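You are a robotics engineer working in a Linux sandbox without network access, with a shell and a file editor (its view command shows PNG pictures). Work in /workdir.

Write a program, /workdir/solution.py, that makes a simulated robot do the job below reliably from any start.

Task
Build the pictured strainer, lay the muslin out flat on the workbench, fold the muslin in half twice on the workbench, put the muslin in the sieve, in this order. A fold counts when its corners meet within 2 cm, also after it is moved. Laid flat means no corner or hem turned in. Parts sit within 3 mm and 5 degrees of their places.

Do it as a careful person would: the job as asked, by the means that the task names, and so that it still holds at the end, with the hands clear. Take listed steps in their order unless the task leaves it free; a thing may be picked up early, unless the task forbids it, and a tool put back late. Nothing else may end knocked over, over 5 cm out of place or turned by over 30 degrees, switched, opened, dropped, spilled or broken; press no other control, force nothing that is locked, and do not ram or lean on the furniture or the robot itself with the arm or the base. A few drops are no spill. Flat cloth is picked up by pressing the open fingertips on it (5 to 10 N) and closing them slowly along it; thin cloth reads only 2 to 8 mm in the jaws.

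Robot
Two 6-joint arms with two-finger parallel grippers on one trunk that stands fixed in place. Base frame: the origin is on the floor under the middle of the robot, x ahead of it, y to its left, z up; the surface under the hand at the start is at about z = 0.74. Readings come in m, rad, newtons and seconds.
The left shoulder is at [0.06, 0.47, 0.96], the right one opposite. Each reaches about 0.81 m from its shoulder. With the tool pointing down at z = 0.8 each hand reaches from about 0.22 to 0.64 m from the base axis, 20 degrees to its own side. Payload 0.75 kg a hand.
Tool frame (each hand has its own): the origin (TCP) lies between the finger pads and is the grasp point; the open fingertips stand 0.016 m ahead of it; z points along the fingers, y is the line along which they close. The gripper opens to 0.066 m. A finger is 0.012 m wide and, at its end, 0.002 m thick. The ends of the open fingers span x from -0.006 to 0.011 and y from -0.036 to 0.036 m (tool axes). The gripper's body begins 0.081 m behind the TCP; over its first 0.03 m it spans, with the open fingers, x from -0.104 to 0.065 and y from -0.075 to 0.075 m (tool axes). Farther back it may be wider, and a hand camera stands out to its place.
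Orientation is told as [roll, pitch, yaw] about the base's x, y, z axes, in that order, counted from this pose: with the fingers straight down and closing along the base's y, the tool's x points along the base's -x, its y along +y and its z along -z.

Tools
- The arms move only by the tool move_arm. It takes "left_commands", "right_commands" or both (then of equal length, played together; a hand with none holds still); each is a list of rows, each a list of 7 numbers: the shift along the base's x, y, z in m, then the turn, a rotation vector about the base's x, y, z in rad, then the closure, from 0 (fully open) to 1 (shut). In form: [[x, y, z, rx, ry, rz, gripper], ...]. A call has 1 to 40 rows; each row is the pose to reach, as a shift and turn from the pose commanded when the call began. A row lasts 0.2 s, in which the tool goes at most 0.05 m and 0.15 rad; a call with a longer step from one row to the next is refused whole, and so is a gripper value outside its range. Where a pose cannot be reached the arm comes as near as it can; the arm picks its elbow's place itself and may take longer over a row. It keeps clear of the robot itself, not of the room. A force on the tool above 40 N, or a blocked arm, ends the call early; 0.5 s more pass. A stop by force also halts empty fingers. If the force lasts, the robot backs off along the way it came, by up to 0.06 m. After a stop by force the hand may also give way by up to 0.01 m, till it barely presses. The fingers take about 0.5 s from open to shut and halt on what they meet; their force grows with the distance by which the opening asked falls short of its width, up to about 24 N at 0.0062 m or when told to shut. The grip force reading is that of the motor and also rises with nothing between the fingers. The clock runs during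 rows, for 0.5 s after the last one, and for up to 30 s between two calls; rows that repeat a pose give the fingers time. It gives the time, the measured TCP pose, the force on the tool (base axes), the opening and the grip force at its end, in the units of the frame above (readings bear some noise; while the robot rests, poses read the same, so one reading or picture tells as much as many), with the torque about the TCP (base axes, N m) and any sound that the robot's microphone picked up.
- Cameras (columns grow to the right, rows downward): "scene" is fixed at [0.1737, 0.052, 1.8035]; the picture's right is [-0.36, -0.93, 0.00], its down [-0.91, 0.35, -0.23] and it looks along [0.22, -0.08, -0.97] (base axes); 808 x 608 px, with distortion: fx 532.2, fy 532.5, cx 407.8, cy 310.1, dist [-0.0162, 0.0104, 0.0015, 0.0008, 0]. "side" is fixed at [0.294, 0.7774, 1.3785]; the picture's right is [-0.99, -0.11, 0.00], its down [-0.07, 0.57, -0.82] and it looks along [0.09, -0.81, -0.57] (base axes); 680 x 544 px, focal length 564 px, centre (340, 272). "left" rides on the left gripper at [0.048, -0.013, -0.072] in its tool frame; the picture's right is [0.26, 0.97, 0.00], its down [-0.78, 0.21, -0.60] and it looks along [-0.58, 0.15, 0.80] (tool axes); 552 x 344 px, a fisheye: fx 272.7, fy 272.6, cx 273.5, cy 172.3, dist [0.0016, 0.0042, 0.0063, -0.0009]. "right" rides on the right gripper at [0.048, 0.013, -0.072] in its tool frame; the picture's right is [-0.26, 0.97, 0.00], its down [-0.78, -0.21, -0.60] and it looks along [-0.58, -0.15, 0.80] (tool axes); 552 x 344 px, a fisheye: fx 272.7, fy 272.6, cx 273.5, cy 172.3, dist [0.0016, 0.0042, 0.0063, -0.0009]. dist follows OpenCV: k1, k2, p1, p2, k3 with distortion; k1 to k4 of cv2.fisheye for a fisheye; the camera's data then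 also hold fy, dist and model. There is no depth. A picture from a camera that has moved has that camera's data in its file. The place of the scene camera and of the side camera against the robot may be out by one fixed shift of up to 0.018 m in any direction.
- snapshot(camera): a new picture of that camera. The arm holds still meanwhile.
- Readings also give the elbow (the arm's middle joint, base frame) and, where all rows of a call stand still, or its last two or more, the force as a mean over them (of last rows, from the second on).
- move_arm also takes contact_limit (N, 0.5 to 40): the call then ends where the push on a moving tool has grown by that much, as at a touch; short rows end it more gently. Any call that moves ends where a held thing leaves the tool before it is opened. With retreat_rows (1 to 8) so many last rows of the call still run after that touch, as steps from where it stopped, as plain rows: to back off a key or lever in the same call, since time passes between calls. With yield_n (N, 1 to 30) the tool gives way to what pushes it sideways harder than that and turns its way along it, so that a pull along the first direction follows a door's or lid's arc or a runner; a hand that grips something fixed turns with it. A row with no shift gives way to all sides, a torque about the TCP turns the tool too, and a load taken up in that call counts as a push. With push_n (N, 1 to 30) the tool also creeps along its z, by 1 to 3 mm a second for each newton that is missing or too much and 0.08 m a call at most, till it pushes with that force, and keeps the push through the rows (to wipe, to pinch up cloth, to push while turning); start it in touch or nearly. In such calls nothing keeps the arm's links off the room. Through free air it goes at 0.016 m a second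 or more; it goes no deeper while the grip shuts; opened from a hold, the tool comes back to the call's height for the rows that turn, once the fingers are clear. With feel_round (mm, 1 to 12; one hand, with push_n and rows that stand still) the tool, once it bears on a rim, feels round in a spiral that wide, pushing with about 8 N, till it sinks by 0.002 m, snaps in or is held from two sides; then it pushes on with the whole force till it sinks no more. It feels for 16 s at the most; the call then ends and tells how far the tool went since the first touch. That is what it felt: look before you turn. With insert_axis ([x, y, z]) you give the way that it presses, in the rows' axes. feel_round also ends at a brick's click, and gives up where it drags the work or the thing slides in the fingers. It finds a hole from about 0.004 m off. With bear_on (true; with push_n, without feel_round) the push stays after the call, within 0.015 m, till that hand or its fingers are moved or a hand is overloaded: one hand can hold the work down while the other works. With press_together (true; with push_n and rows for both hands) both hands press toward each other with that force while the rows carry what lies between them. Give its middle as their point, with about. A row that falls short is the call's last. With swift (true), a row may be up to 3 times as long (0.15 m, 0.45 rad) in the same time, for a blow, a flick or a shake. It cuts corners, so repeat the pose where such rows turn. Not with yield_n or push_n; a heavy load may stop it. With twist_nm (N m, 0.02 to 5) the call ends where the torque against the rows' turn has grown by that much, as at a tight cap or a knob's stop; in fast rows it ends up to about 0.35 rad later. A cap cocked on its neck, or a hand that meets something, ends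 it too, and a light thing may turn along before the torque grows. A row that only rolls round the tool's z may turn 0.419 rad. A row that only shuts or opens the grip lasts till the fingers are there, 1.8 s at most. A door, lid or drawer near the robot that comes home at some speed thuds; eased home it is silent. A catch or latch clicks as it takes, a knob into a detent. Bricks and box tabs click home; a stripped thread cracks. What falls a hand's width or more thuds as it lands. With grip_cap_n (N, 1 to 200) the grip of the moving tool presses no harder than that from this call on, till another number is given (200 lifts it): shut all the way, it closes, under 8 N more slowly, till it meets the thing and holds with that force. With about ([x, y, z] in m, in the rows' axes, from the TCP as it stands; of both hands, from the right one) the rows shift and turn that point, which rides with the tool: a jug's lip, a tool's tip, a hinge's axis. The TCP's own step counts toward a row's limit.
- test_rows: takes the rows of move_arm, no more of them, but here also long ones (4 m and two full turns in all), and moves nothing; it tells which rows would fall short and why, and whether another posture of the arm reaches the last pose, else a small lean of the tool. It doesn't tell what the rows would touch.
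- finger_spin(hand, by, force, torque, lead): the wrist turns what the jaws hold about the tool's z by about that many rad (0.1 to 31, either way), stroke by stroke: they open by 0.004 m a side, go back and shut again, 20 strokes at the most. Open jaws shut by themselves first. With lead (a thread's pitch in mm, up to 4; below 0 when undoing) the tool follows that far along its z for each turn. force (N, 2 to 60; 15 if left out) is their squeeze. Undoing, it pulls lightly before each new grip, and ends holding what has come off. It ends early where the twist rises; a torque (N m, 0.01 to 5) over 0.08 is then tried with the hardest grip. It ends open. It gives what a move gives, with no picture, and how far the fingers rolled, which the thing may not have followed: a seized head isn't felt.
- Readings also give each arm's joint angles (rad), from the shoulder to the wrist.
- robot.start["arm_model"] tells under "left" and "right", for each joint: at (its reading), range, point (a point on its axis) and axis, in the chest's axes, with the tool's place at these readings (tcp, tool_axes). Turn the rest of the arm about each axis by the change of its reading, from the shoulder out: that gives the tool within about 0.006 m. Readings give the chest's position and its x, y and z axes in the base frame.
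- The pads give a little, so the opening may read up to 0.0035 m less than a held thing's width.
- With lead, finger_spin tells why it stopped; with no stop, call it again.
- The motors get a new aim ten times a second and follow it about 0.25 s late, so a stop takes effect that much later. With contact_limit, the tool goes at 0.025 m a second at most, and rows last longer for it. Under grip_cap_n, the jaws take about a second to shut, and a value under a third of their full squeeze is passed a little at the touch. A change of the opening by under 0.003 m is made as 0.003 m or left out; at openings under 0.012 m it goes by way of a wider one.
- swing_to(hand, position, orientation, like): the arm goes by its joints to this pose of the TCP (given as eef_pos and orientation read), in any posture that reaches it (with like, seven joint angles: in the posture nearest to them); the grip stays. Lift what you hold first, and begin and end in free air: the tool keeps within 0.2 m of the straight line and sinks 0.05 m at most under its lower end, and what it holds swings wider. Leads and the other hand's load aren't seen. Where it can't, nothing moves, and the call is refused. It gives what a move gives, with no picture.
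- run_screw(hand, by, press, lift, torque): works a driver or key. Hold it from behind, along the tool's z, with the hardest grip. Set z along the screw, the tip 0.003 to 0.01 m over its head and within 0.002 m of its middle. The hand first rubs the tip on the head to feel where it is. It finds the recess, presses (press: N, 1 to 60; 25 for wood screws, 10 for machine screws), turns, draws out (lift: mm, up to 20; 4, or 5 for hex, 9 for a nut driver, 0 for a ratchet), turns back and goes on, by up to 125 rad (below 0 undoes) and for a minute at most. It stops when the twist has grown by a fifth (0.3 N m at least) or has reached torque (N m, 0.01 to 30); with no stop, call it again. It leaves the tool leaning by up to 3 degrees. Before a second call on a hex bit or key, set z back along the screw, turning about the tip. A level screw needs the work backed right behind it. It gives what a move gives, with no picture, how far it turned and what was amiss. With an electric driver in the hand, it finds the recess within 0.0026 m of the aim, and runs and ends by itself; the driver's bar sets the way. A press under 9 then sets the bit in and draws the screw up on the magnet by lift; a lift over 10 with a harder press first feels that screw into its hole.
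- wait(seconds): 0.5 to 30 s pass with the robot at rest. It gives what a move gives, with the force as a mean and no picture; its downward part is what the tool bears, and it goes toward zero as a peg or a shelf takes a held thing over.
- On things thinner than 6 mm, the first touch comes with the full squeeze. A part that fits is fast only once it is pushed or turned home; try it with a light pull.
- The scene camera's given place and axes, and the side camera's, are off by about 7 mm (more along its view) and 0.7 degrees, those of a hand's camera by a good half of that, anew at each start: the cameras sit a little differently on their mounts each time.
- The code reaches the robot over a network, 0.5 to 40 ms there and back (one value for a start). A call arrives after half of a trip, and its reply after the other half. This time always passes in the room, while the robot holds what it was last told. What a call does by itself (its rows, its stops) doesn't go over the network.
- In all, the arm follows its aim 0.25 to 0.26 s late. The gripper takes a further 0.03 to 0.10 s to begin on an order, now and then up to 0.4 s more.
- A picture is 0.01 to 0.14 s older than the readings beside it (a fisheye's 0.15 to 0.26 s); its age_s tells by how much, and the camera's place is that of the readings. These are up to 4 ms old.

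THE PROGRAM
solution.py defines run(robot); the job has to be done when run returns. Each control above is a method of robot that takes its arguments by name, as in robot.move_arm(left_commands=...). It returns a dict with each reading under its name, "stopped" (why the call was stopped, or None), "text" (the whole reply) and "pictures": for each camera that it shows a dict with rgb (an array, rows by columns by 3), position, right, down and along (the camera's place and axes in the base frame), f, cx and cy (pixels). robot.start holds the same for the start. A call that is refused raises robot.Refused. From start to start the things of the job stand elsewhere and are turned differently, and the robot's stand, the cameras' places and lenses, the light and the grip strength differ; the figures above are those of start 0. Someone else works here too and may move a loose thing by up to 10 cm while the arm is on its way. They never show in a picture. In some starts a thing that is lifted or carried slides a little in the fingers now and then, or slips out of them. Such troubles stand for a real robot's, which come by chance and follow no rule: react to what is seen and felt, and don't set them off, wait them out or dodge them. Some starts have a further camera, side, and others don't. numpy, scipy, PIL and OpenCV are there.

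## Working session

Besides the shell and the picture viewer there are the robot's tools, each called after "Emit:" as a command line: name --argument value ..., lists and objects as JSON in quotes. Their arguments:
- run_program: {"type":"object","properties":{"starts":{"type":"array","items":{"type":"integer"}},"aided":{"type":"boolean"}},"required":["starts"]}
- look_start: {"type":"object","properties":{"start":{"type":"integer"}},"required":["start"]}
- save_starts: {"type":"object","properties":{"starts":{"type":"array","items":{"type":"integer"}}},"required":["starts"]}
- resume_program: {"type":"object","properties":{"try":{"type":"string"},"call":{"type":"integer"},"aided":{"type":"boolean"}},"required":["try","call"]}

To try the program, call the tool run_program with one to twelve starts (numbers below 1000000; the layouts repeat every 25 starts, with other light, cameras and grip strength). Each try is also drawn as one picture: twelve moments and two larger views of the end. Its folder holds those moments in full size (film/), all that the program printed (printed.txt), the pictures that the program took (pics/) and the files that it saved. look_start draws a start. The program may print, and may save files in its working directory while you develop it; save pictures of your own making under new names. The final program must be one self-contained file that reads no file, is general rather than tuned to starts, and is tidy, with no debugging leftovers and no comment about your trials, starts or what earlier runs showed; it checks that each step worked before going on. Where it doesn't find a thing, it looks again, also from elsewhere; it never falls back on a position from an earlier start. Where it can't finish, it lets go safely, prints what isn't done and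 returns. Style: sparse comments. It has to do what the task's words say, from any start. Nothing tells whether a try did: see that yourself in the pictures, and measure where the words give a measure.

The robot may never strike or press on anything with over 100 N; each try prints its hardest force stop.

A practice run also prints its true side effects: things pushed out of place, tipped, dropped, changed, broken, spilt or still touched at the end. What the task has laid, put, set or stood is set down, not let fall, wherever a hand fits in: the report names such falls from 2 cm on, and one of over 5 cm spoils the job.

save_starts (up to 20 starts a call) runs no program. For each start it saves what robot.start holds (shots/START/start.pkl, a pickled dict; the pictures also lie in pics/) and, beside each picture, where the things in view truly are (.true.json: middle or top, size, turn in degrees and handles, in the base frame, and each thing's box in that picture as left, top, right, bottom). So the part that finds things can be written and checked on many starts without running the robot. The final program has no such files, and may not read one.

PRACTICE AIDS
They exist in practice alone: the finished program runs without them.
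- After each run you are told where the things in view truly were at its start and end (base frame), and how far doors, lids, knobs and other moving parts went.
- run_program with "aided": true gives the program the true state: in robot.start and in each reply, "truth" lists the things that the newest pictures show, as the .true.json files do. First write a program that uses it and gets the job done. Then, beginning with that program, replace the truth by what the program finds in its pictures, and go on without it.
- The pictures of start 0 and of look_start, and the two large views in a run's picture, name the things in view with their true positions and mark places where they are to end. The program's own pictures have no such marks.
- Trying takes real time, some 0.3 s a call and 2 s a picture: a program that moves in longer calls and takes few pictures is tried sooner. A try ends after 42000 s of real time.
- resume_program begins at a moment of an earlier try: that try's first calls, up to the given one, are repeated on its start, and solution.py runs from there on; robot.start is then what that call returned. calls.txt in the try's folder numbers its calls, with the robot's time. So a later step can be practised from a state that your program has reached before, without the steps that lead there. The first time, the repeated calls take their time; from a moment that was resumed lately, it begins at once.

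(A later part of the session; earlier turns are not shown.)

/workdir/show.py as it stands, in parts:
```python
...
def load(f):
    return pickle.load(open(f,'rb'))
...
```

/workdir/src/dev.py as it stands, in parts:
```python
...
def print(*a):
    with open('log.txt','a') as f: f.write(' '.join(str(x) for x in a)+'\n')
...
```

```bash
cd /workdir && cat src/cloth.py src/job.py src/fold.py src/dev.py src/exp10.py mk.sh lg.sh bl.sh
```

```text
SIDE = 0.26


def cross(a, b):
    return a[..., 0] * b[..., 1] - a[..., 1] * b[..., 0]


def creamy(view):
    """How much each pixel looks like the muslin rather than the bench, the wood or the robot."""
    a, b, light = tints(view).transpose(2, 0, 1)
    return ramp(a, 0.04, 0.18) * ramp(a - 0.5 * b, 0.44, 0.36) * ramp(light - 3 * b, -1.1, -0.7)


class Corner:
    """A point of a silhouette with the direction into the cloth, the angle the line turns by, and how true a corner it looks."""

    def __init__(self, p, inward, turn=np.pi / 2, trueness=1.0):
        self.p, self.inward, self.turn, self.trueness = p, inward, turn, trueness


class Patch:
    """The muslin's silhouette on the bench, as a closed line of evenly spaced points."""

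    STEP = 0.001

    def __init__(self, plan, mask):
        self.plan, self.mask = plan, mask
        self.area = mask.sum() * plan.step ** 2
        rim = max(cv2.findContours(mask.astype(np.uint8), cv2.RETR_EXTERNAL, cv2.CHAIN_APPROX_NONE)[0], key=len)[:, 0]
        rim = ndimage.gaussian_filter1d(plan.world(rim), 1.5, axis=0, mode='wrap')
        rim = np.vstack([rim, rim[:1]])
        run = np.r_[0, np.cumsum(norm(np.diff(rim, axis=0)))]
        marks = np.arange(0, run[-1], self.STEP)
        self.rim = np.stack([np.interp(marks, run, rim[:, k]) for k in (0, 1)], -1)
        if cross(self.rim, np.roll(self.rim, -1, 0)).sum() < 0:
            self.rim = self.rim[::-1]
        self.middle = plan.world(np.argwhere(mask).mean(0)[::-1])

    def corners(self, span=0.02, least=0.55):
        n = int(span / self.STEP)
        back, ahead = np.roll(self.rim, n, 0) - self.rim, np.roll(self.rim, -n, 0) - self.rim
        turn = np.arctan2(cross(-back, ahead), np.sum(-back * ahead, -1))
        found = []
        for i in np.flatnonzero((turn == ndimage.maximum_filter1d(turn, 2 * n - 5, mode='wrap')) & (turn > least)):
            inward = unit(unit(back[i]) + unit(ahead[i]))
            near = self.rim[(i + np.arange(-45, 46)) % len(self.rim)] - self.rim[i]
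            wedge = np.abs(near @ inward - np.abs(cross(near, inward))) / np.sqrt(2)
            found.append(Corner(self.rim[i], inward, turn[i], float(np.exp(-wedge.mean() / 0.005))))
        return found

    def box(self):
        """Corners of the least rectangle round the silhouette, anticlockwise."""
        points = cv2.boxPoints(cv2.minAreaRect(np.float32(self.rim * 1000))).astype(float) / 1000
        return points if cross(points[1] - points[0], points[2] - points[1]) > 0 else points[::-1]


class Job:
    def __init__(self, robot):
        self.rig = Rig(robot)
        self.left, self.right = self.rig.arms
        self.stand = self.board = None

    def rest(self, arm):
        return frame(rotz(arm.side * 0.2) @ DOWN, [0.22, arm.side * 0.55, 1.1])

    def park(self, *arms):
        arms = [arm for arm in arms or self.rig.arms if apart(arm.pose, self.rest(arm))[0] > 0.03 or not arm.synced]
        paths = {arm: [shifted(arm.pose, max(1.0 - arm.p[2], 0) * UP), self.rest(arm)] for arm in arms if arm.synced or arm.p[2] < 0.97}
        if paths:
            self.rig.move(paths, step=0.048)
        for arm in arms:
            if not arm.synced:
                self.rig.swing(arm, self.rest(arm))

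    def calibrate(self):
        for _ in range(3):
            self.park()
            self.rig.scene_pose = None
            scene = self.rig.look()
            stand, seen = find_stand(scene)
            if seen < 0.45:
                continue
            survey = Survey(self.rig, scene, stand)
            for arm in self.rig.arms:
                good = survey.calibrate(arm)
                self.park(arm)
                if not good:
                    break
            else:
                self.stand, self.board = survey.part(0, survey.x), survey.part(1, survey.x)
                self.survey = survey
                return
        raise Failure('the drip stand was not found')


INSET = 0.008


class Folder:
    def __init__(self, job):
        self.job, self.rig = job, job.rig
        self.left, self.right = job.rig.arms
        self.bench = job.board @ inv(BOARD_FROM_STAND)
        self.yaw = heading(self.bench[:, 0])
        self.ahead, self.leftward = self.bench[:2, 0], self.bench[:2, 1]
        self.plan = Plan(self.bench[:2, 3] + [-0.34, -0.66], self.bench[:2, 3] + [0.28, -0.02], 0.001)
        self.near, self.far, self.edge, self.end = -0.232, 0.17, -0.12, -0.55
        u, w = self.local(self.plan.grid()).transpose(2, 0, 1)
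        self.zone = (u > self.near) & (u < self.far) & (w < self.edge) & (w > self.end)
        self.hands = Hands(self.rig, self.obstacles())
        self.side = SIDE
        self.home = self.choose_home()

    def world(self, uw):
        return apply(self.bench, at(uw, 0.0))[..., :2]

    def local(self, xy):
        return apply(inv(self.bench), at(xy, 0.0))[..., :2]

    def obstacles(self):
        tall = SEAT - BOARD + SIEVE_TALL
        strainer = [square(SIEVE, z, STEP, n=16).points for z in (tall, tall - 0.024, tall - 0.048, 0.02)]
        strainer += [[[a * 0.1, b * 0.1, z] for a in (-1, 1) for b in (-1, 1) for z in np.arange(0.03, 0.11, 0.015)]]
        around = [line([self.near, self.end, 0.045], [self.far, self.end, 0.045], UP, STEP, 30).points,
                  line([-0.18, -0.06, 0.012], [-0.18, 0.18, 0.012], UP, STEP, 16).points]
        around += [line([self.far + 0.02 + 0.3 * z, self.end, z], [self.far + 0.02 + 0.3 * z, 0.1, z], UP, STEP, 40).points for z in (0.05, 0.12, 0.19, 0.26)]
        trunk = line([0.16, -0.7, 0.83], [0.16, 0.3, 0.83], UP, STEP, 60).points
        return np.vstack([apply(self.job.stand, np.vstack(strainer)), apply(self.bench, np.vstack(around)), trunk])

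    def choose_home(self):
        """Where the muslin's near left corner is to lie, so that both hands get to their places."""
        u, w = np.meshgrid(np.arange(self.near + 0.018, -0.16, 0.004), np.arange(self.end + self.side + 0.06, self.edge - 0.022, 0.004))
        A = self.world(np.stack([u, w], -1).reshape(-1, 2))
        needs = ((self.left, 0, 0.72), (self.left, self.side * self.ahead, 0.8), (self.left, -0.5 * self.side * self.leftward, 0.775),
                 (self.right, self.side * self.ahead, 0.7))
        spare = np.min([reach - norm(A + d - arm.shoulder[:2]) for arm, d, reach in needs], 0)
        return A[np.argmax(np.minimum(spare, 0.01) - 0.1 * norm(A - self.world([-0.19, -0.19])))]

    def see(self, tag=''):
        view = self.rig.look(None, tag)
        mask = (self.plan.draw(view, BENCH + 0.003, creamy(view)) > 0.5) & self.zone
        mask = cv2.morphologyEx(mask.astype(np.uint8), cv2.MORPH_OPEN, np.ones((3, 3), np.uint8))
        labels, n = ndimage.label(mask)
        if n == 0:
            return None
        return Patch(self.plan, ndimage.binary_fill_holes(labels == 1 + np.argmax(np.bincount(labels.ravel())[1:])))

    def see_corner(self, arm, corner):
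        """The corner as the hand's camera shows it from close above, or None."""
        view, plan = self.rig.look(arm, 'above'), Plan(corner.p - 0.06, corner.p + 0.06, 0.0005)
        blind = plan.draw(view, BENCH + 0.002, 1 - fingers(view)) == 0
        mask = (plan.draw(view, BENCH + 0.002, creamy(view)) > 0.5) & ~blind
        labels, n = ndimage.label(cv2.morphologyEx(mask.astype(np.uint8), cv2.MORPH_OPEN, np.ones((3, 3), np.uint8)))
        if n == 0:
            return None
        patch = Patch(plan, labels == 1 + np.argmax(np.bincount(labels.ravel())[1:]))
        room = ndimage.distance_transform_edt(~blind) * plan.step
        found = [c for c in patch.corners(0.012, 0.4) if norm(c.p - corner.p) < 0.02 and c.inward @ corner.inward > 0.5
                 and sample(room.astype(np.float32), plan.cell(c.p)[None, None])[0, 0] > 0.002]
        best = min(found, key=lambda c: norm(c.p - corner.p) - 0.01 * c.turn, default=None)
        return best and Corner(best.p, unit(best.inward + corner.inward), corner.turn, corner.trueness)

    def posture(self, arm, xy, height, closing=None, level=False):
        """A pose with the fingertips over a place, closing along a direction if it can, and leaning away from the other hand."""
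        bearing = arm.bearing(xy)
        facing = heading(toward(bearing) - 0.5 * arm.side * self.leftward)
        yaw = bearing if closing is None else facing + wrap(heading(closing) - np.pi / 2 - facing, np.pi)
        tilt = 0.45 * toward(yaw)
        return self.hands.stance(arm, at(xy, BENCH + height), yaw, tilt, level)[0]

    def grasp(self, arm, corner, closing, depth):
        """Pose for pinching a corner with the outer finger just off it, and the closing line's direction into the cloth."""
        n = corner.inward
        closing = toward(arm.bearing(corner.p) + np.pi / 2) if closing is None else closing
        closing = toward(heading(n) + np.clip(wrap(heading(closing) - heading(n), np.pi), -0.8, 0.8))
        T = self.posture(arm, corner.p + 0.013 * n, 0, closing, True)
        e = T[:2, 1] * np.sign(T[:2, 1] @ n + 1e-9)
        share = min(e @ n / 0.7, 1)
        p = corner.p + (0.017 - 0.008 * share + depth) * n + 0.006 * share * e
        return shifted(T, at(p - apply(T, [0, 0, TIP])[:2], 0.0)), share * e

    def pinch(self, corners, closing=None, depth=0.0, follow=1.0):
        """Pinches a corner with each hand; gives the hands that hold cloth."""
        rig, gap = self.rig, 0.034 + 1.5 * depth
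        grasps = {arm: self.grasp(arm, c, closing, depth) for arm, c in corners.items()}
        over = {arm: shifted(T, 0.035 * UP - 0.025 * at(T[:2, 2], 0.0)) for arm, (T, _) in grasps.items()}
        self.hands.travel({arm: ([at(arm.tip, max(arm.tip[2], BENCH + 0.06)), at(T[:2, 3], BENCH + 0.08)], T) for arm, T in over.items()}, 0.048, grip=0.0)
        for arm, corner in corners.items():
            seen = self.see_corner(arm, corner)
            print('   corner', arm.name, seen and (seen.p - corner.p) * 1000, round(corner.turn, 2), round(corner.trueness, 2), 'ang', round(np.degrees(np.arccos(min(abs(grasps[arm][0][:2, 1] @ corner.inward), 1)))))
            grasps[arm] = self.grasp(arm, seen or corner, closing, depth)
        rig.move({arm: [shifted(T, 0.02 * UP), shifted(T, 0.004 * UP)] for arm, (T, _) in grasps.items()}, 0.02, grip=1 - gap / GAPE)
        push = np.r_[0, 0.5, np.ones(9), 0.3][:, None] * -7.0 * UP
        shut = np.r_[0, 0, 0, np.linspace(0, 1, 7)[1:], 1, 1, 1]
        rig.play({arm: [shifted(T, at(follow * s * gap / 2 * e, 0.0)) for s in shut] for arm, (T, e) in grasps.items()},
                 {arm: 1 - (1 - shut) * gap / GAPE for arm in grasps}, {arm: push for arm in grasps})
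        if any(arm.grip < 1 for arm in grasps):
            rig.jaws({arm: 0 for arm in grasps}, 2)
        print('   pinch', [(arm.name, round(arm.width * 1000, 1), (arm.p - T[:3, 3]) * 1000) for arm, (T, _) in grasps.items()])
        for arm in grasps: rig.look(arm, 'pinched')
        return [arm for arm in grasps if arm.width > 0.0008]

    def take(self, corners, closing=None, depth=0.0):
        for more in (0.0, 0.004, 0.009):
            held = self.pinch(corners, closing, depth + more, 1.0 if more == 0 else 0.3)
            corners = {arm: c for arm, c in corners.items() if arm not in held}
            if not corners:
                return True
            self.let_go(*corners)
        return False

    def let_go(self, *arms):
        self.rig.jaws({arm: 0.018 for arm in arms}, 2)
        self.rig.move({arm: [shifted(arm.pose, 0.012 * UP), shifted(arm.pose, 0.06 * UP - 0.03 * at(arm.pose[:2, 2], 0.0))] for arm in arms}, 0.025)

    def withdraw(self, *arms):
        spots = {self.left: self.world([-0.27, 0.02]), self.right: self.world([-0.17, -0.6])}
        self.hands.travel({arm: ([at(arm.tip, max(arm.tip[2], BENCH + 0.1))], self.posture(arm, spots[arm], 0.24)) for arm in arms}, 0.048)

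    def lead(self, starts, way, track, closing, step=0.04, **options):
        """Leads each hand along a track of distances from its start along a way, and heights."""
        routes = {}
        for arm, p in starts.items():
            places = [at(p + d * way, BENCH + h) for d, h in track]
            routes[arm] = places[:-1], self.posture(arm, places[-1][:2], track[-1][1], closing)
        return self.hands.travel(routes, step, **options)

    def hoist(self, places, height, closing):
        """Lifts the held cloth to hang over some places, and lets it come to rest."""
        routes = {arm: ([at(arm.tip, BENCH + 0.03), at(0.7 * arm.tip[:2] + 0.3 * p, BENCH + 0.75 * height)], self.posture(arm, p, height, closing))
                  for arm, p in places.items()}
        self.hands.travel(routes, 0.035, rest=3)
        return all(arm.width > 0.0008 for arm in places)

    def lay(self, ends, way, length, drag=0.03):
        """Draws hanging cloth out on the bench along a way, until the hands are at their ends."""
        if not self.hoist({arm: p - (length + drag) * way for arm, p in ends.items()}, length + 0.025, way):
            return False
        self.see('hang');side(self.rig);report(self, 'hang')
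        self.lead(ends, way, [(-length - drag + 0.01, length + 0.003), (-length + 0.015, length - 0.025), (-0.3 * length, 0.33 * length),
                              (-0.02, 0.015), (0, 0.004)], way, 0.03)
        return all(arm.width > 0.0008 for arm in ends)

    def drape(self, ends, way, length, thickness):
        """Lays the lower half of hanging cloth from the ends along a way, and the upper half back on it."""
        if not self.hoist({arm: p - 0.005 * way for arm, p in ends.items()}, length + 0.02, way):
            return False
        self.see('hang');side(self.rig);report(self, 'hang')
        half = length / 2
        self.lead(ends, way, [(0.0, length), (0.025, length - 0.02), (half + 0.008, half - 0.004)], way, 0.025)
        self.see('half');side(self.rig);report(self, 'half')
        print('     hem', (mus()[0][:, :2] - ends[self.left]) @ np.array([way, way[::-1] * [1, -1]]).T * 1000)
        self.lead(ends, way, [(0.6 * half, 0.65 * half), (0.02, 0.022), (INSET, thickness + 0.003)], way, 0.025)
        return all(arm.width > 0.0008 for arm in ends)

    def box_corners(self, patch):
        """Corners of a folded or flat cloth: near left, near right, far right, far left."""
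        box = patch.box()
        box = np.roll(box, -np.argmax(box @ (self.leftward - self.ahead)), 0)
        out = []
        for k, p in enumerate(box):
            inward = unit(unit(box[k - 1] - p) + unit(box[(k + 1) % 4] - p))
            out.append(Corner(patch.rim[np.argmin(patch.rim @ inward)], inward))
        return out, box

    def flatness(self, patch):
        corners, box = self.box_corners(patch)
        sides = norm(box - np.roll(box, 1, 0))
        return patch.area / self.side ** 2, sides[:2], norm(box - [c.p for c in corners])

    def bring_home(self, corner):
        """Lays the cloth out from a corner at the left hand's place."""
        way = -toward(self.yaw - 0.9)
        if self.take({self.right: corner}):
            self.lay({self.right: self.home}, way, 1.38 * self.side, 0.02)
        self.let_go(self.right)
        self.withdraw(self.right)

    def spread(self, first, second):
        span = max(self.side - 2 * INSET, min(norm(first.p - second.p) - 0.025, 1.3 * self.side))
        if self.take({self.left: first, self.right: second}):
            self.lay({self.left: self.home, self.right: self.home - span * self.leftward}, -self.ahead, self.side - 0.01)
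        report(self, 'laid')
        self.let_go(self.left, self.right)
        self.withdraw(self.left, self.right)


import pickle, os
np.set_printoptions(linewidth=200, suppress=True, precision=4)
LOG=[]
KNOWN={}
def print(*a):
    with open('log.txt','a') as f: f.write(' '.join(str(x) for x in a)+'\n')
def note_truth(T):
    legs=[t for t in T if t['name']=='bamboo leg']
    if legs: KNOWN['legs']=legs
    KNOWN.update({t['name']:t for t in T[::-1]})
_look=Rig.look
def look(self,arm=None,tag=''):
    name=arm.name if arm else 'scene'
    r=self.robot.snapshot(camera=name);T=r.get('truth') or []
    if not KNOWN: note_truth(self.robot.start.get('truth') or [])
    note_truth(T)
    view=View(r['pictures'][name])
    if arm: view.pose=arm.pose@arm.mount
    elif self.scene_pose is not None: view.pose=self.scene_pose
    import sys
    tag=tag or sys._getframe(1).f_code.co_name
    LOG.append(1);view.number=len(LOG);view.truth=T
    state={a.name:dict(pose=a.pose,q=a.q,errors=a.errors,mount=a.mount,width=a.width) for a in self.arms}
    pickle.dump((name,tag,dict(r['pictures'][name],pose=view.pose,state=state,calls=CALLS[0]),T),open('snap%03d.pkl'%len(LOG),'wb'))
    return view
Rig.look=look
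def side(rig,tag=''):
    try: r=rig.robot.snapshot(camera='side')
    except rig.robot.Refused: return
    LOG.append(1);pickle.dump(('side',tag,r['pictures']['side'],r.get('truth') or []),open('snap%03d.pkl'%len(LOG),'wb'))
CALLS=[0]
_take=Rig.take
def take(self,reply):
    self.clock=reply['clock']
    if reply['stopped']: print('   STOP',round(reply['clock'],1),reply['stopped'])
    return _take(self,reply)
Rig.take=take
def save_state(job,name='state.pkl'):
    pickle.dump(dict(arms={a.name:(a.errors,a.mount,a.nominal) for a in job.rig.arms},scene=job.rig.scene_pose,stand=job.stand,board=job.board,known=KNOWN),open(name,'wb'))
def load_state(job,name):
    d=pickle.load(open(name,'rb'))
    for a in job.rig.arms: a.errors,a.mount,a.nominal=d['arms'][a.name]
    job.rig.scene_pose,job.stand,job.board=d['scene'],d['stand'],d['board'];KNOWN.update(d['known'])
def true_stand():
    s=KNOWN['drip stand'];return level([*s['centre'][:2],np.radians(s['yaw']+90)],BOARD)
def dev_leg(b,view,corner):
    if 'legs' not in KNOWN: return ''
    S=true_stand();want=np.array([corner[0]*.0875,corner[1]*.0875,SOCKET_FLOOR+LEG/2])
    d,t=min(((apply(inv(S),t['centre'])-want,t['tilt']) for t in KNOWN['legs']),key=lambda x:norm(x[0]))
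    return 'TRUE',(d*1000).round(1),t
def dev_sieve(b,view):
    t=[t for t in view.truth if t['name']=='sieve' and 'centre' in t]
    if not t: return ''
    t=t[0];S=true_stand()
    return 'TRUE',(apply(inv(S),t['centre'])*1000).round(1),t['tilt'],wrap(t['yaw']-KNOWN['drip stand']['yaw'],90),t['foot_top_z']

def start_no():
    import re
    return int(re.search(r'start(\d+)',os.getcwd())[1])
def quick(job):
    name=f'/workdir/states/{start_no()}.pkl'
    if os.path.exists(name): load_state(job,name);job.park()
    else: job.calibrate();save_state(job)
def mus():
    m=KNOWN['muslin'];return np.array(m['own_corners']),m.get('lies_open')
def report(f,tag):
    c,o=mus();print(tag,round(f.rig.clock),'open',o,*[(a.name[0],(norm(c-a.tip)*1000).round(),round(a.width*1000,1)) for a in f.rig.arms if a.width<0.02],'sides',(norm(c-np.roll(c,1,0))*1000).round())

def run(robot):
    job=Job(robot);rig=job.rig
    quick(job)
    f=Folder(job);L,R=rig.arms
    print('home',f.local(f.home))
    patch=f.see('start')
    f.bring_home(max(patch.corners(),key=lambda c:c.trueness+0.2*c.turn+3*norm(c.p-patch.middle)))
    last=None
    for it in range(5):
        patch=f.see('state');report(f,'state')
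        area,sides,gaps=f.flatness(patch);print('  flat',area,sides,gaps*1000)
        if area>0.92 and gaps.max()<0.016: break
        cs=patch.corners()
        A=min(cs,key=lambda c:norm(c.p-f.home))
        if area>0.8: A,B=f.box_corners(patch)[0][:2]
        else:
            B=max(cs,key=lambda c:-abs(norm(c.p-A.p)-0.26)/0.04+1.5*c.trueness+0.3*min(c.turn,1.5)-(0 if last is None else 2*(norm(c.p-last)<0.05)))
        f.spread(A,B)
        last=f.home-0.25*f.leftward
    else: return
    print('FLAT AT',rig.clock)
    (A,B,C,D),box=f.box_corners(patch)
    if not f.take({L:A,R:D},f.leftward): return
    f.drape({L:f.home+INSET*f.ahead,R:f.home+(f.side-INSET)*f.ahead},-f.leftward,f.side-0.01,0.002)
    f.let_go(L,R);f.withdraw(L,R)
    patch=f.see('fold1');report(f,'fold1');print('  flat',f.flatness(patch))
    (A,B,C,D),box=f.box_corners(patch)
    if not f.take({L:A,R:B},f.ahead,0.005): return
    w=norm(box[0]-box[1])
    f.drape({L:f.home-INSET*f.leftward,R:f.home-(w-INSET)*f.leftward},f.ahead,f.side-0.014,0.005)
    f.let_go(L,R);f.withdraw(L,R)
    patch=f.see('fold2');report(f,'fold2');print('  flat',f.flatness(patch))
#!/bin/bash
cd /workdir; cat src/base.py src/edges.py src/arm.py src/reach.py src/parts.py src/calib.py $(ls src/cloth.py 2>/dev/null) src/job.py $(ls src/build.py src/fold.py 2>/dev/null) "$@" > solution.py; python3 -m py_compile solution.py
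#!/bin/bash
python3 - "$@" <<'P'
import sys,re
for f in sys.argv[1:]:
    print('==',f)
    for l in open(f'/workdir/runs/{f}/log.txt'):
        l=re.sub(r'-?\d+\.\d+(e-?\d+)?',lambda m:('%.2f'%float(m[0]) if abs(float(m[0]))<1 else '%.1f'%float(m[0])).rstrip('0').rstrip('.').replace('-0.','-.').replace('0.','.',1 if abs(float(m[0]))<1 else 0),l)
        print(re.sub(r' +',' ',re.sub(r"array|np.float64|[(),']",'',l)).replace('[ ','[').replace(' ]',']').rstrip()[:200])
P
#!/bin/bash
# brief build log
for r in "$@"; do ./lg.sh $r | awk '/^==/{printf "\n%s ",$2} /^corner/{printf "\n  %s %s: ",substr($4,1,1),$5} /hover/{printf "h"} /probe/{printf "p(%s ",$4} /planted/{s=$0;sub(/.*planted/,"",s);printf "%s",s} /^sieve/{printf "\n  sieve %s %s ",$3,$4} /watch/{printf "w"} /lost|FAIL|STOP|end/{printf " | %s",$0}'; done; echo
```

```bash
cd /workdir && cat src/build.py src/exp5.py; cat show.py raw.py hands.py devlib.py; rm -f cal_res.pkl cal_res2.pkl; df -h /workdir | tail -1
```

```text
RACK = [(-0.126, w) for w in (-0.15, -0.09, -0.03, 0.03)]
SEAT = BOARD + 0.111
DEPTH = SOCKET_TOP - SOCKET_FLOOR
CORNERS = ((1, -1), (1, 1), (-1, -1), (-1, 1))
GRIP = 0.053
LEVEL = [0.01, 0.01, 0.0015, 0.006, 0.006, 0.05]
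RING = Outline.join([circle(DEPTH * UP, 0.0111, RISE, 48), circle(DEPTH * UP, 0.0168, STEP, 48)])


def leaning(p, yaw, lean):
    return frame(spin(2, yaw) @ spin(1, -lean) @ DOWN, p)


def strain_at(arm, T, rise):
    """How awkward it is for an arm to work at a pose and above it: stretched out, or with its wrist nearly straight."""
    cost = 0.0
    for P in (T, shifted(T, rise * UP)):
        q = arm.ik(P)
        if not arm.reaches(P, 0.03) or q[4] < 0.33:
            return np.inf
        cost = max(cost, 0.7 * (0.95 - q[2]), 0.5 * (0.6 - q[4]))
    return cost


def plumb(T, p):
    """T stood upright at p by the least turn."""
    axis = np.cross(T[:3, 2], UP)
    return frame(rot(unit(axis) * np.arcsin(min(norm(axis), 1))) @ T[:3, :3], p)


def sieve_hull(T):
    return apply(T, np.vstack([square(SIEVE, z, STEP).points for z in (0, SIEVE_TALL)]))


class Builder:
    def __init__(self, job):
        self.job, self.rig = job, job.rig
        self.planted, self.loose = [], [apply(job.board, [*slot, 0]) for slot in RACK]

    def socket(self, corner):
        return apply(self.job.stand, [corner[0] * SOCKET, corner[1] * SOCKET, SOCKET_FLOOR])

    def behind_legs(self, view, hidden):
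        for corner in self.planted:
            cover(view, leg_hull(frame(np.eye(3), self.socket(corner))), hidden)
        return hidden

    def see_held_leg(self, view, arm, held):
        """The leg's pose in the hand, where it may have slid or pivoted about the closing line."""
        across = unit(np.cross([0, 1, 0], held[:3, 2]))
        leg = arm.pose @ frame(np.column_stack([across, np.cross(held[:3, 2], across), held[:3, 2]]), held[:3, 3])
        fits = []
        for shift, slide, pivot in ((0.002, 0.007, 0.04), (0.007, 0.025, 0.3)):
            fits.append(fit_leg(view, leg, inv(held)[2, 3], (shift, 0.002), slide, (0.04, pivot)))
            if fits[0][1] > 0.8:
                break
        leg, seen = fits[0] if fits[-1][1] < fits[0][1] + 0.1 else fits[-1]
        return inv(arm.pose) @ leg, seen

    def see_socket(self, view, corner, hidden, span):
        """Where the hand's camera has a socket's floor, or None."""
        grid = [(span, 0.002), (span, 0.002), FIXED, FIXED, FIXED, (4 * span, 0.012)]
        stand, seen = settle_on(view, STAND_EDGES, self.job.stand, LEVEL, grid, self.behind_legs(view, hidden))
        if seen > 0.4:
            self.job.stand, span = level(flat(stand), BOARD), 0.001
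        else:
            stand = self.job.stand
        floor = frame(np.eye(3), apply(stand, [corner[0] * SOCKET, corner[1] * SOCKET, SOCKET_FLOOR]))
        floor, seen = settle_on(view, RING, floor, [0.003] * 2 + [1e-5] * 4, [(span, 0.0005)] * 2 + [FIXED] * 4, hidden, (3, 2))
        return floor[:3, 3] if seen > 0.5 else None, seen

    def things(self, but=None):
        """Points on the legs that stand about."""
        feet = [self.socket(c) for c in self.planted] + [p for p in self.loose if p is not but]
        return np.reshape([p + z * UP for p in feet for z in (0.04, 0.06, 0.08, 0.1, 0.115)], (-1, 3))

    def best_yaw(self, arm, foot, lean, things):
        """Cost and yaw of the best way to have a leaning hand round a leg that stands at a place."""
        ways = [(np.inf, 0.0)]
        for aside in np.arange(-1.0, 1.01, 0.2):
            T = leaning(foot + GRIP * UP, arm.bearing(foot) + aside, lean)
            cost = strain_at(arm, T, 0.09)
            if np.isfinite(cost):
                room = min(clearance(shifted(T, z * UP), things) for z in (0, 0.02))
                ways.append((cost + 0.2 * abs(aside) + 30 * max(0.02 - room, 0), arm.bearing(foot) + aside))
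        return min(ways)

    def plan_leg(self, corner):
        """Arm, leg, lean and the yaws at both ends for filling a socket."""
        ways = []
        for arm in self.rig.arms:
            for lean in np.arange(0.1, 0.8, 0.08):
                cost, there = self.best_yaw(arm, self.socket(corner), lean, self.things())
                for foot in self.loose * bool(np.isfinite(cost)):
                    more, here = self.best_yaw(arm, foot, lean, self.things(foot))
                    ways.append((cost + 0.5 * more + 0.5 * lean, arm, foot, lean, here, there))
        best = min(ways, key=lambda way: way[0], default=[np.inf])
        if not np.isfinite(best[0]):
            raise Failure('a leg or its socket is out of reach')
        print('corner', corner, best[1].name, round(best[3], 2), self.rig.clock, best[0], best[4] - best[1].bearing(best[2]), best[5] - best[1].bearing(self.socket(corner)))
        return best[1:]

    def take_leg(self, arm, foot, yaw, lean):
        """Grips a standing leg and lifts it; gives its pose in the hand."""
        rig, leg = self.rig, frame(rotz(yaw), foot)
        above = leaning(foot + (LEG + 0.03) * UP, yaw, lean)
        rig.go(arm, shifted(arm.pose, max(above[2, 3] - arm.p[2], 0) * UP), above, step=0.048, grip=0.35)
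        for span in (0.012, 0.004):
            leg, seen = fit_leg(rig.look(arm), leg, 0.0, (span, span), 0.004, (0.0, 0.0), 0.012)
            print('  leg seen', round(seen, 2), (leg[:3, 3] - foot) * 1000)
            if seen < 0.45:
                return None
            grasp = leaning(at(apply(leg, GRIP * UP), foot[2] + GRIP), yaw, lean)
            if apart(arm.pose, grasp)[0] > 0.002:
                rig.go(arm, shifted(grasp, max(arm.p[2] - grasp[2, 3], 0) * UP), grasp, step=0.025)
        rig.jaws({arm: 0}, 3)
        if not 0.014 < arm.width < 0.022:
            return None
        held = inv(arm.pose) @ leg
        held[1, 3] = 0
        rig.go(arm, shifted(arm.pose, 0.025 * UP), step=0.012)
        return held

    def align_leg(self, arm, held, corner):
        """Brings the held leg plumb over a socket; gives its pose in the hand and the pose it is to have."""
        for k in range(8):
            view = self.rig.look(arm)
            if arm.width < 0.014:
                return None
            held, seen = self.see_held_leg(view, arm, held)
            floor, sure = self.see_socket(view, corner, cover(view, leg_hull(arm.pose @ held), fingers(view)), 0.006 if k else 0.012)
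            if floor is None or seen < 0.4:
                print('  lost', seen, sure)
                return None
            leg = plumb(arm.pose @ held, floor)
            off = (arm.pose @ held)[:3, 3] - floor
            print('  hover', view.number, round(seen, 2), round(sure, 2), 'off', off * 1000, 'held', held[:3, 3] * 1000, 'tilt', np.degrees((arm.pose @ held)[:2, 2]), dev_leg(self, view, corner))
            if k == 7 or (norm(off[:2]) < 0.0006 + 0.0001 * k and DEPTH + 0.002 < off[2] < DEPTH + 0.013 and norm((arm.pose @ held)[:2, 2]) < 0.02):
                return held, leg
            self.rig.ease_down(arm, shifted(leg, (DEPTH + 0.008) * UP) @ inv(held))

    def plant_leg(self, arm, held, corner, turn):
        rig = self.rig
        leg = plumb(frame(rotz(turn), np.zeros(3)) @ arm.pose @ held, self.socket(corner))
        clear = BOARD + 0.065 - (arm.pose @ held)[2, 3]
        rig.go(arm, shifted(arm.pose, clear * UP), shifted(leg, 0.06 * UP) @ inv(held), shifted(leg, (DEPTH + 0.016) * UP) @ inv(held), step=0.04)
        for aside in (0.0, 0.0, 0.001, -0.001, 0.0, 0.002, -0.002):
            aligned = self.align_leg(arm, held, corner)
            if aligned is None:
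                return False
            held, leg = aligned
            leg = shifted(leg, aside * at(toward(arm.bearing(arm.p)), 0.0))
            rig.go(arm, shifted(leg, (DEPTH - 0.011) * UP) @ inv(held), step=0.004, gain=0)
            off = (arm.pose @ held)[:3, 3] - leg[:3, 3]
            print('  probe', off * 1000)
            if off[2] < DEPTH - 0.007:
                break
            rig.go(arm, shifted(leg, (DEPTH + 0.016) * UP) @ inv(held), step=0.01)
        else:
            return False
        rig.go(arm, shifted(leg, -0.001 * UP) @ inv(held), step=0.005, gain=0)
        print('  down', ((arm.pose @ held)[:3, 3] - leg[:3, 3]) * 1000)
        rig.jaws({arm: 0.026}, 2)
        rig.jaws({arm: 0.046})
        rig.go(arm, shifted(arm.pose, (BOARD + LEG + 0.03 - arm.p[2]) * UP))
        view = rig.look(arm)
        T, seen = fit_leg(view, leg, 0.0, (0.004, 0.004), 0.025, (0.06, 0.06), DEPTH)
        print('  planted', round(seen, 2), (T[:3, 3] - leg[:3, 3]) * 1000, np.degrees(T[:2, 2]), dev_leg(self, view, corner))
        self.planted.append(corner)
        return True

    def legs(self):
        for corner in CORNERS:
            arm, foot, lean, here, there = self.plan_leg(corner)
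            self.job.park(self.rig.other(arm))
            held = self.take_leg(arm, foot, here, lean)
            self.loose = [p for p in self.loose if p is not foot]
            if held is None or not self.plant_leg(arm, held, corner, there - here):
                raise Failure('leg')

    def see_sieve(self, view, T, grid, sigma, hidden):
        return settle_on(view, sieve_outline(apply(inv(T), view.eye)), T, sigma, grid, hidden, (6, 4, 3, 2))

    def sieve_grips(self, sieve):
        """Ways to carry the sieve by a wall: cost, arm, its pose in the sieve, and the sieve's quarter turns on the legs."""
        seat = shifted(self.job.stand, (SEAT - BOARD) * UP)
        legs = np.array([self.socket(c)[:2] for c in self.planted])
        for arm in self.rig.arms:
            for wall in range(4):
                for yaw in (0, np.pi):
                    local = quarter(wall) @ frame(rotz(yaw), [0, SIEVE - SIEVE_WALL / 2, SIEVE_TALL - 0.003])
                    for k in range(4):
                        ends = [sieve @ local, seat @ quarter(k) @ local]
                        twist = [abs(wrap(heading(T[:, 0]) - arm.bearing(T[:3, 3]))) for T in ends]
                        if max(twist) < 1.4 and norm(legs - ends[0][:2, 3]).min() > 0.11:
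                            for lean in np.arange(0, 0.8, 0.06):
                                hand = leaning(np.zeros(3), 0, lean)
                                cost = 0.5 * strain_at(arm, ends[0] @ hand, 0.15) + strain_at(arm, ends[1] @ hand, 0.05)
                                yield cost + 0.6 * lean + 0.1 * sum(twist) + 0.3 * apart(*ends)[1], arm, local @ hand, k

    def watch(self, arms, sieve, span):
        """Poses of the sieve and the stand from the scene camera and some hands' cameras together."""
        views = [self.rig.look(arm) for arm in arms] + [self.rig.look()]
        masks = [fingers(view) for view in views]
        grid = [(span, 0.002)] * 3 + [(4 * span, 0.015)] * 2 + [FIXED]
        sieve, _ = self.see_sieve(views[0], sieve, grid, [0.005] * 3 + [0.03] * 3, masks[0])
        stand, sights = self.job.stand, []
        for k, (view, mask) in enumerate(zip(views, masks)):
            def eye(x, k=k, view=view):
                return inv(view.pose @ nudge(x[9 + 6 * k:15 + 6 * k]))

            sights += [(view, sieve_outline(apply(inv(sieve), view.eye)), mask, lambda x, eye=eye: eye(x) @ sieve @ nudge(x)),
                       (view, STAND_EDGES, self.behind_legs(view, cover(view, sieve_hull(sieve), mask.copy())),
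                        lambda x, eye=eye: eye(x) @ stand @ level(x[6:9]))]
        sigma = [0.005] * 3 + [0.03] * 3 + [0.003, 0.003, 0.02] + ([0.001] * 3 + [0.003] * 3) * len(arms) + [0.0005] * 6
        x, _, found = refine(sights, np.zeros(len(sigma)), sigma, (6, 4, 3, 2))
        self.job.stand = stand @ level(x[6:9])
        self.counts = [len(f[0]) for f in found]
        self.view = views[-1]
        return sieve @ nudge(x)

    def misplaced(self, sieve):
        """How far each of the sieve's holes is from its place on the legs."""
        seat = shifted(self.job.stand, (SEAT - BOARD) * UP)
        seat = seat @ quarter(round(heading((inv(seat) @ sieve)[:, 0]) / (np.pi / 2)))
        holes = at(np.array(CORNERS) * SOCKET, 0.0)
        E = inv(seat) @ sieve
        print('  watch', self.view.number, self.counts, 'off', (sieve - seat)[:3, 3] * 1000, np.degrees(rotvec(E[:3, :3])), dev_sieve(self, self.view))
        return seat, apply(sieve, holes) - apply(seat, holes)

    def sieve(self):
        rig, job = self.rig, self.job
        job.park()
        sieve, seen = find_sieve(rig.look())
        cost, arm, local, k = min(self.sieve_grips(sieve), key=lambda o: o[0])
        print('sieve', seen, arm.name, cost, local[:3, 3], k, rig.clock)
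        rig.go(arm, shifted(sieve @ local, 0.1 * UP), step=0.048, grip=0.45)
        for span in (0.01, 0.002):
            view = rig.look(arm)
            new, seen = self.see_sieve(view, sieve, [(span, 0.001), (span, 0.001), FIXED, FIXED, FIXED, (3 * span, 0.006)], LEVEL, fingers(view))
            print('  seen', seen, (new - sieve)[:3, 3] * 1000, np.degrees(rotvec(new[:3, :3] @ sieve[:3, :3].T)))
            sieve = new
            if apart(arm.pose, sieve @ local)[0] > 0.0015:
                rig.go(arm, shifted(sieve @ local, max(arm.p[2] - (sieve @ local)[2, 3], 0) * UP), sieve @ local, step=0.025)
        rig.jaws({arm: 0}, 3)
        print('  width', arm.width)
        local = inv(sieve) @ arm.pose
        rig.go(arm, shifted(arm.pose, 0.03 * UP), shifted(arm.pose, 0.16 * UP), step=0.02)
        watcher = rig.other(arm)
        post = peer(watcher, apply(job.stand, [-0.26, 0.2 * watcher.side, 0.26]), apply(job.stand, [0, 0, 0.07]))
        seat = shifted(job.stand, (SEAT - BOARD) * UP) @ quarter(k)
        rig.move({arm: [shifted(seat, 0.048 * UP) @ local], watcher: [post]}, step=0.04)
        for attempt in range(5):
            for i in range(6):
                sieve = self.watch((watcher, arm), arm.pose @ inv(local), 0.008 if attempt + i == 0 else 0.004)
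                seat, off = self.misplaced(sieve)
                local = inv(sieve) @ arm.pose
                if norm(off[:, :2]).max() < 0.0015 + 0.0002 * i and np.ptp(off[:, 2]) < 0.004 and off[:, 2].max() < 0.038:
                    break
                rig.ease_down(arm, shifted(seat, 0.031 * UP) @ local)
            rig.go(arm, shifted(seat, 0.006 * UP) @ local, step=0.005, gain=0)
            sieve = self.watch((watcher, arm), arm.pose @ inv(local), 0.008)
            seat, off = self.misplaced(sieve)
            if off[:, 2].max() < 0.014:
                break
            rig.go(arm, shifted(seat, 0.04 * UP) @ local, step=0.01)
        local = inv(sieve) @ arm.pose
        rig.go(arm, shifted(seat, -0.001 * UP) @ local, step=0.005, gain=0)
        rig.jaws({arm: 0.036}, 2)
        rig.go(arm, shifted(arm.pose, 0.08 * UP))
        self.misplaced(self.watch((watcher, arm), seat, 0.006))
        job.park()
        print('  end', dev_sieve(self, rig.look()), [dev_leg(self, None, c)[1:] for c in CORNERS])


def run(robot):
    job=Job(robot);rig=job.rig
    job.calibrate()
    save_state(job)
    b=Builder(job)
    try:
        b.legs()
        b.sieve()
    except Failure as e: print('FAIL',e)
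    save_state(job,'built.pkl')
    print('end',rig.clock)
import sys,pickle,glob,cv2,numpy as np
exec(open('/workdir/src/base.py').read())
from sheet import sheet
def load(f):
    return pickle.load(open(f,'rb'))
def muslin(T):
    m=[t for t in T if t['name']=='muslin']
    return m[0] if m else None
def crop(f,size=320,half=0.26,mark=True):
    cam,tag,pic,T=load(f);v=View(pic);v.pose=pic.get("pose",v.pose);m=muslin(T)
    img=v.rgb[...,::-1].copy()
    if cam in('left','right'):
        s=size/img.shape[0];out=cv2.resize(img,None,fx=s,fy=s)[:, int(116*s):int(116*s)+size].copy()
        P=(v.project(np.array(m['own_corners']))*s-[int(116*s),0]) if m else []
    elif m and m['top_z']<0.86:
        c=np.array(m['centre'][:2]);pl=Plan(c-half,c+half,2*half/size);out=pl.draw(v,0.745,img);P=pl.cell(np.array(m['own_corners']))
    elif m:
        c=np.array(m['centre']);u=v.project(c);r=half*v.f[0]/norm(c-v.eye);s=size/(2*r)
        M=np.array([[s,0,size/2-s*u[0]],[0,s,size/2-s*u[1]]]);out=cv2.warpAffine(img,M,(size,size),flags=cv2.INTER_CUBIC);P=v.project(np.array(m['own_corners']))*s+M[:,2]
    else: out=cv2.resize(img,(size,size));P=[]
    if mark:
        for k,p in enumerate(P): cv2.circle(out,tuple(int(x) for x in np.clip(p,-999,2000)),3,[(0,0,255),(0,160,0),(255,0,0),(255,0,255)][k],1)
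    return out,f"{f.split('/')[-2][4:]} {f[-7:-4]} {cam} {tag}"
if __name__=='__main__':
    cols=int(sys.argv[1]);size=int(sys.argv[2]);tags=sys.argv[3].split(',');ims=[];lab=[]
    for d in sys.argv[4:]:
        for f in sorted(glob.glob(d+'/snap*.pkl')):
            cam,tag,_,_=load(f)
            if tags==['all'] or any(t in cam+':'+tag for t in tags):
                a,b=crop(f,size);ims.append(a);lab.append(b)
    sheet(ims,cols,'/workdir/v/a.png',1.0,lab)
import sys
from devlib import *
# raw.py cols scale run k k k ... [run k ...]
cols=int(sys.argv[1]);sc=float(sys.argv[2]);ims=[];lab=[]
for a in sys.argv[3:]:
    if '_' in a: run=a;continue
    v=vw(run,int(a));im=v.rgb[...,::-1].copy();m=muslin(v.truth)
    if v.cam in('left','right'): im=im[::-1,::-1].copy()
    elif m:
        u=v.project(np.array(m['centre']));x,y=int(np.clip(u[0]-138,0,v.w-276)),int(np.clip(u[1]-86,0,v.h-172))
        if v.cam=='side': x,y=int(np.clip(u[0]-184,0,v.w-368)),int(np.clip(u[1]-115,0,v.h-230));im=cv2.resize(im[y:y+230,x:x+368],(552,344),interpolation=cv2.INTER_CUBIC)
        else: im=cv2.resize(im[y:y+172,x:x+276],(552,344),interpolation=cv2.INTER_CUBIC)
    else: im=cv2.resize(im,(552,344))
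    ims.append(im);lab.append(f'{run[4:]} {a} {v.cam} {v.tag}')
sheet(ims,cols,'/workdir/v/a.png',sc,lab)
import sys
from devlib import *
# hands.py cols size tags runs : centre crops of hand views (upright)
cols=int(sys.argv[1]);size=int(sys.argv[2]);tags=sys.argv[3].split(',');ims=[];lab=[]
for run in sys.argv[4:]:
    n=0
    for f in sorted(glob.glob(f'/workdir/runs/{run}/snap*.pkl')):
        k=int(f[-7:-4]);v=vw(run,k)
        if v.cam in('left','right') and v.tag in tags:
            c=v.project(apply(v.state[v.cam]['pose'],[0,0,0.03]));x=int(np.clip(c[0]-125,0,v.w-250))
            ims.append(cv2.resize(v.rgb[:250,x:x+250][::-1,::-1,::-1],(size,size),interpolation=cv2.INTER_AREA));lab.append(f'{run[9:]} {k} {v.tag}');n+=1
    while n%cols: ims.append(np.zeros((size,size,3),np.uint8));lab.append('');n+=1
sheet(ims,cols,'/workdir/v/a.png',1.0,lab)
import sys,pickle,glob,json,cv2,numpy as np
from show import *
np.set_printoptions(linewidth=200,suppress=True,precision=4)
for _f in ('edges','arm','reach','parts','calib','cloth','job'): exec(open(f'/workdir/src/{_f}.py').read())
def truth0(s):
    return json.load(open(f'/workdir/shots/{s%25}/pics/000_scene.true.json'))['things']
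def named(T): return {t['name']:t for t in T[::-1]}
def overlay(v,items,scale=2,box=None):
    im=cv2.resize(v.rgb[...,::-1],None,fx=scale,fy=scale,interpolation=cv2.INTER_CUBIC)
    for px,col in items:
        for p in px:
            if np.all(np.abs(p)<3000): cv2.circle(im,(int((p[0]+.5)*scale*8-4),int((p[1]+.5)*scale*8-4)),8,col,-1,cv2.LINE_AA,3)
    if box is not None:
        x0,y0,x1,y1=[int(b*scale) for b in box];im=im[max(y0,0):y1,max(x0,0):x1]
    return im
def vw(run,k):
    cam,tag,pic,T=load(f'/workdir/runs/{run}/snap{k:03d}.pkl');v=View(pic);v.pose=pic.get('pose',v.pose);v.truth=T;v.state=pic.get('state');v.cam=cam;v.tag=tag
    return v
def gauge(st,T=None):
    s=named(T or []).get('drip stand',st['known']['drip stand']) if T is not None else st['known']['drip stand']
    return st['stand']@inv(level([*s['centre'][:2],np.radians(s['yaw']+90)],BOARD))
/dev/vda        252G  3.9G   78G   5% /
```

View /workdir/start0/pics/000_scene.png

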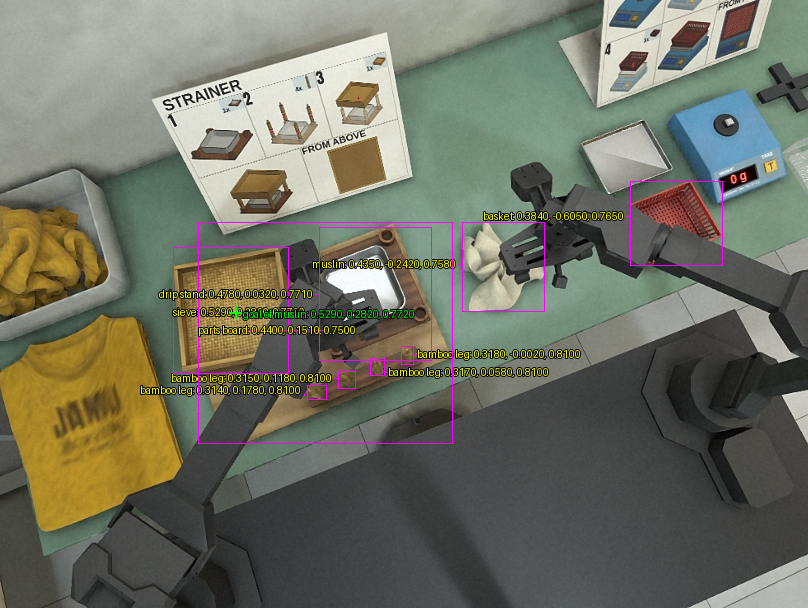

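View /workdir/start0/pics/000_side.png

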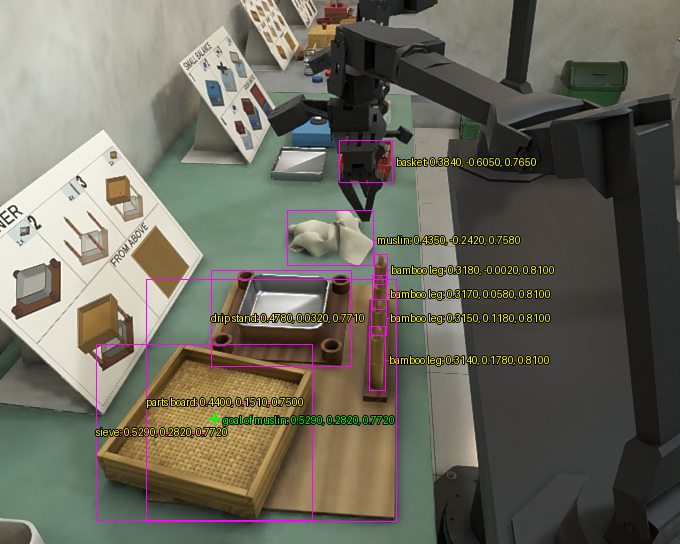

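```bash
cd /workdir && cat src/parts.py | head -80; python3 -c "
import json
T=json.load(open('shots/0/pics/000_scene.true.json'))
print({k:v for k,v in T.items() if k!='things'})
for t in T['things']:
    if t['name'] in('muslin','sieve'): print(t)
print([t['name'] for t in T['things']])
"
```

```text
BOARD = BENCH + 0.008
SOCKET, SOCKET_TOP = 0.0884, 0.0293
SOCKET_FLOOR = 0.006
LEG, LEG_BODY, LEG_RADIUS = 0.125, 0.1073, 0.01
SIEVE, SIEVE_TALL, SIEVE_WALL, MESH = 0.1065, 0.048, 0.009, 0.024
FIXED = (0, 1)
ROOM = Plan([0.16, -0.8], [0.84, 0.8], 0.004)


def level(x, z=0.0):
    return frame(rotz(x[2]), [x[0], x[1], z])


def flat(T):
    return np.array([T[0, 3], T[1, 3], heading(T[:, 0])])


def stand_outline():
    hole, ring = circle([SOCKET, SOCKET, SOCKET_TOP], 0.0105, RISE), circle([SOCKET, SOCKET, SOCKET_TOP], 0.0168, RISE)
    ring.out *= -1
    rings = [o.moved(quarter(k)) for k in range(4) for o in (hole, ring)]
    return Outline.join(rings + [square(0.1061, 0.0046, RISE, 0.035, 16), square(0.0702, 0.0463, RIDGE, 0.022, 16)])


def board_outline():
    u, w, z = 0.156, 0.2365, 0.0102
    rack = [[-0.1465, 0.058, z], [-0.1465, -0.178, z], [-0.1065, -0.178, z], [-0.1065, 0.058, z]]
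    return Outline.join([line([-u, -w, 0], [-u, w, 0], [-1, 0, 0], STEP, 30), line([-u, -w, 0], [u, -w, 0], [0, -1, 0], STEP, 24),
                         line([u, -w, 0], [u, 0, 0], [1, 0, 0], STEP, 16), line([-u, w, 0], [0.07 - u, w, 0], [0, 1, 0], STEP, 12),
                         line(rack[0], rack[1], [-1, 0, 0], RISE, 20), line(rack[1], rack[2], [0, -1, 0], RISE, 5),
                         line(rack[2], rack[3], [1, 0, 0], RISE, 20), line(rack[3], rack[0], [0, 1, 0], RISE, 5)])


def sieve_outline(eye):
    """Edges of a sieve that stands on the origin, as seen from an eye."""
    parts, inner = [], SIEVE - SIEVE_WALL
    for k in range(4):
        out = apply(inv(quarter(k)), eye)[0]
        edges = [(SIEVE, SIEVE_TALL), (inner, SIEVE_TALL)] + [(SIEVE - 0.001, 0.0)] * int(out > SIEVE + 0.04)
        edges += [(inner, MESH)] * int(out < inner - 0.08)
        parts += [line([half, 0.005 - half, z], [half, half - 0.005, z], [1, 0, 0], STEP, 30).moved(quarter(k)) for half, z in edges]
    return Outline.join(parts)


def leg_outline(eye, buried=0.0):
    """Edges of a leg that stands on the origin, as seen from an eye: its sides, its top and its foot."""
    lines = []
    for radius, low, high, n in ((LEG_RADIUS, buried + 0.003, 0.058, 22), (LEG_RADIUS, 0.072, 0.103, 20), (0.005, 0.109, 0.117, 8)):
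        for s in (-1, 1):
            out = at(toward(heading(eye) + s * np.arccos(min(radius / norm(eye[:2]), 1))), 0.0)
            lines.append(line(radius * out + low * UP, radius * out + high * UP, out, STEP, n))
    top, foot = circle(LEG_BODY * UP, LEG_RADIUS, STEP, 48), circle(np.zeros(3), LEG_RADIUS, RISE, 64)
    foot.out *= -1
    top = top[top.out[:, :2] @ unit(eye[:2]) > (-0.6 if eye[2] > LEG_BODY + 0.02 else 0.2)]
    return Outline.join(lines[:4]), Outline.join([top, *lines[4:]]), foot[(foot.out[:, :2] @ unit(eye[:2]) < -0.35) & (buried == 0)]


def fit_leg(view, leg, pivot, shift, slide, tilt, buried=0.0):
    """A leg's pose near a guess, searched by shifts, slides along its axis and tilts about a point on it; and the share seen."""
    hidden, mid, top = fingers(view), frame(np.eye(3), pivot * UP), frame(np.eye(3), LEG_BODY * UP)

    def edges():
        return leg_outline(apply(inv(leg), view.eye), buried)

    def scan(outline, moves):
        score = sweep(view, inv(view.pose) @ leg @ np.array(moves), outline, hidden)
        return leg @ moves[np.argmax(score - 0.015 * np.abs(np.linspace(-1, 1, len(moves))))]

    grid = [(shift[0], 0.001), (shift[1], 0.001), FIXED, (tilt[0], 0.02), (tilt[1], 0.02), FIXED]
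    sigma = [0.005, 0.005, 1e-4, tilt[0] + 0.01, tilt[1] + 0.01, 1e-4]
    leg = settle_on(view, edges()[0].moved(inv(mid)), leg @ mid, sigma, grid, hidden, (5, 3, 2))[0] @ inv(mid)
    leg = scan(edges()[1], [frame(np.eye(3), d * UP) for d in np.arange(-slide, slide, 0.0003)])
    if not buried:
        axis = unit(np.cross(UP, apply(inv(leg), view.eye)))
        leg = scan(edges()[2], [top @ nudge([0, 0, 0, *(a * axis)]) @ inv(top) for a in np.arange(-0.07, 0.07, 0.002)])
    T, seen = settle_on(view, Outline.join(edges()).moved(inv(mid)), leg @ mid, [0.002] * 3 + [0.02, 0.02, 1e-4], [FIXED] * 6, hidden, (3, 2))
    return T @ inv(mid), seen

{'time_s': 0.0}
{'name': 'sieve', 'centre': [0.529, 0.282, 0.772], 'size': [0.212, 0.212, 0.048], 'yaw': -100.0, 'tilt': 0, 'foot_top_z': [0.748, 0.796], 'box': [173, 247, 288, 373]}
{'name': 'muslin', 'centre': [0.435, -0.242, 0.758], 'corners': [[0.38, -0.327, 0.75], [0.414, -0.341, 0.741], [0.518, -0.207, 0.741], [0.368, -0.155, 0.742]], 'top_z': 0.791, 'own_corners': [[0.53, -0.269, 0.742], [0.497, -0.192, 0.741], [0.368, -0.155, 0.742], [0.414, -0.341, 0.741]], 'lies_open': 0.26, 'box': [462, 222, 544, 311]}
{'name': 'sieve', 'top': [0.529, 0.282, 0.772], 'size': [0.194, 0.194], 'yaw': 80.0}
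['bamboo leg', 'bamboo leg', 'bamboo leg', 'bamboo leg', 'sieve', 'muslin', 'workbench', 'sieve', 'parts board', 'drip stand', 'basket']
```

```bash
cd /workdir && ls runs | grep -E '^01[4-6]' | tr '\n' ' '; python3 hands.py 6 230 above,pinched $(ls runs | grep -E '^016' | head -2)
```

```text
014_start11 014_start2 014_start20 014_start5 015_start22 015_start47 015_start72 015_start97 016_start11 016_start2 016_start20 016_start5 
```

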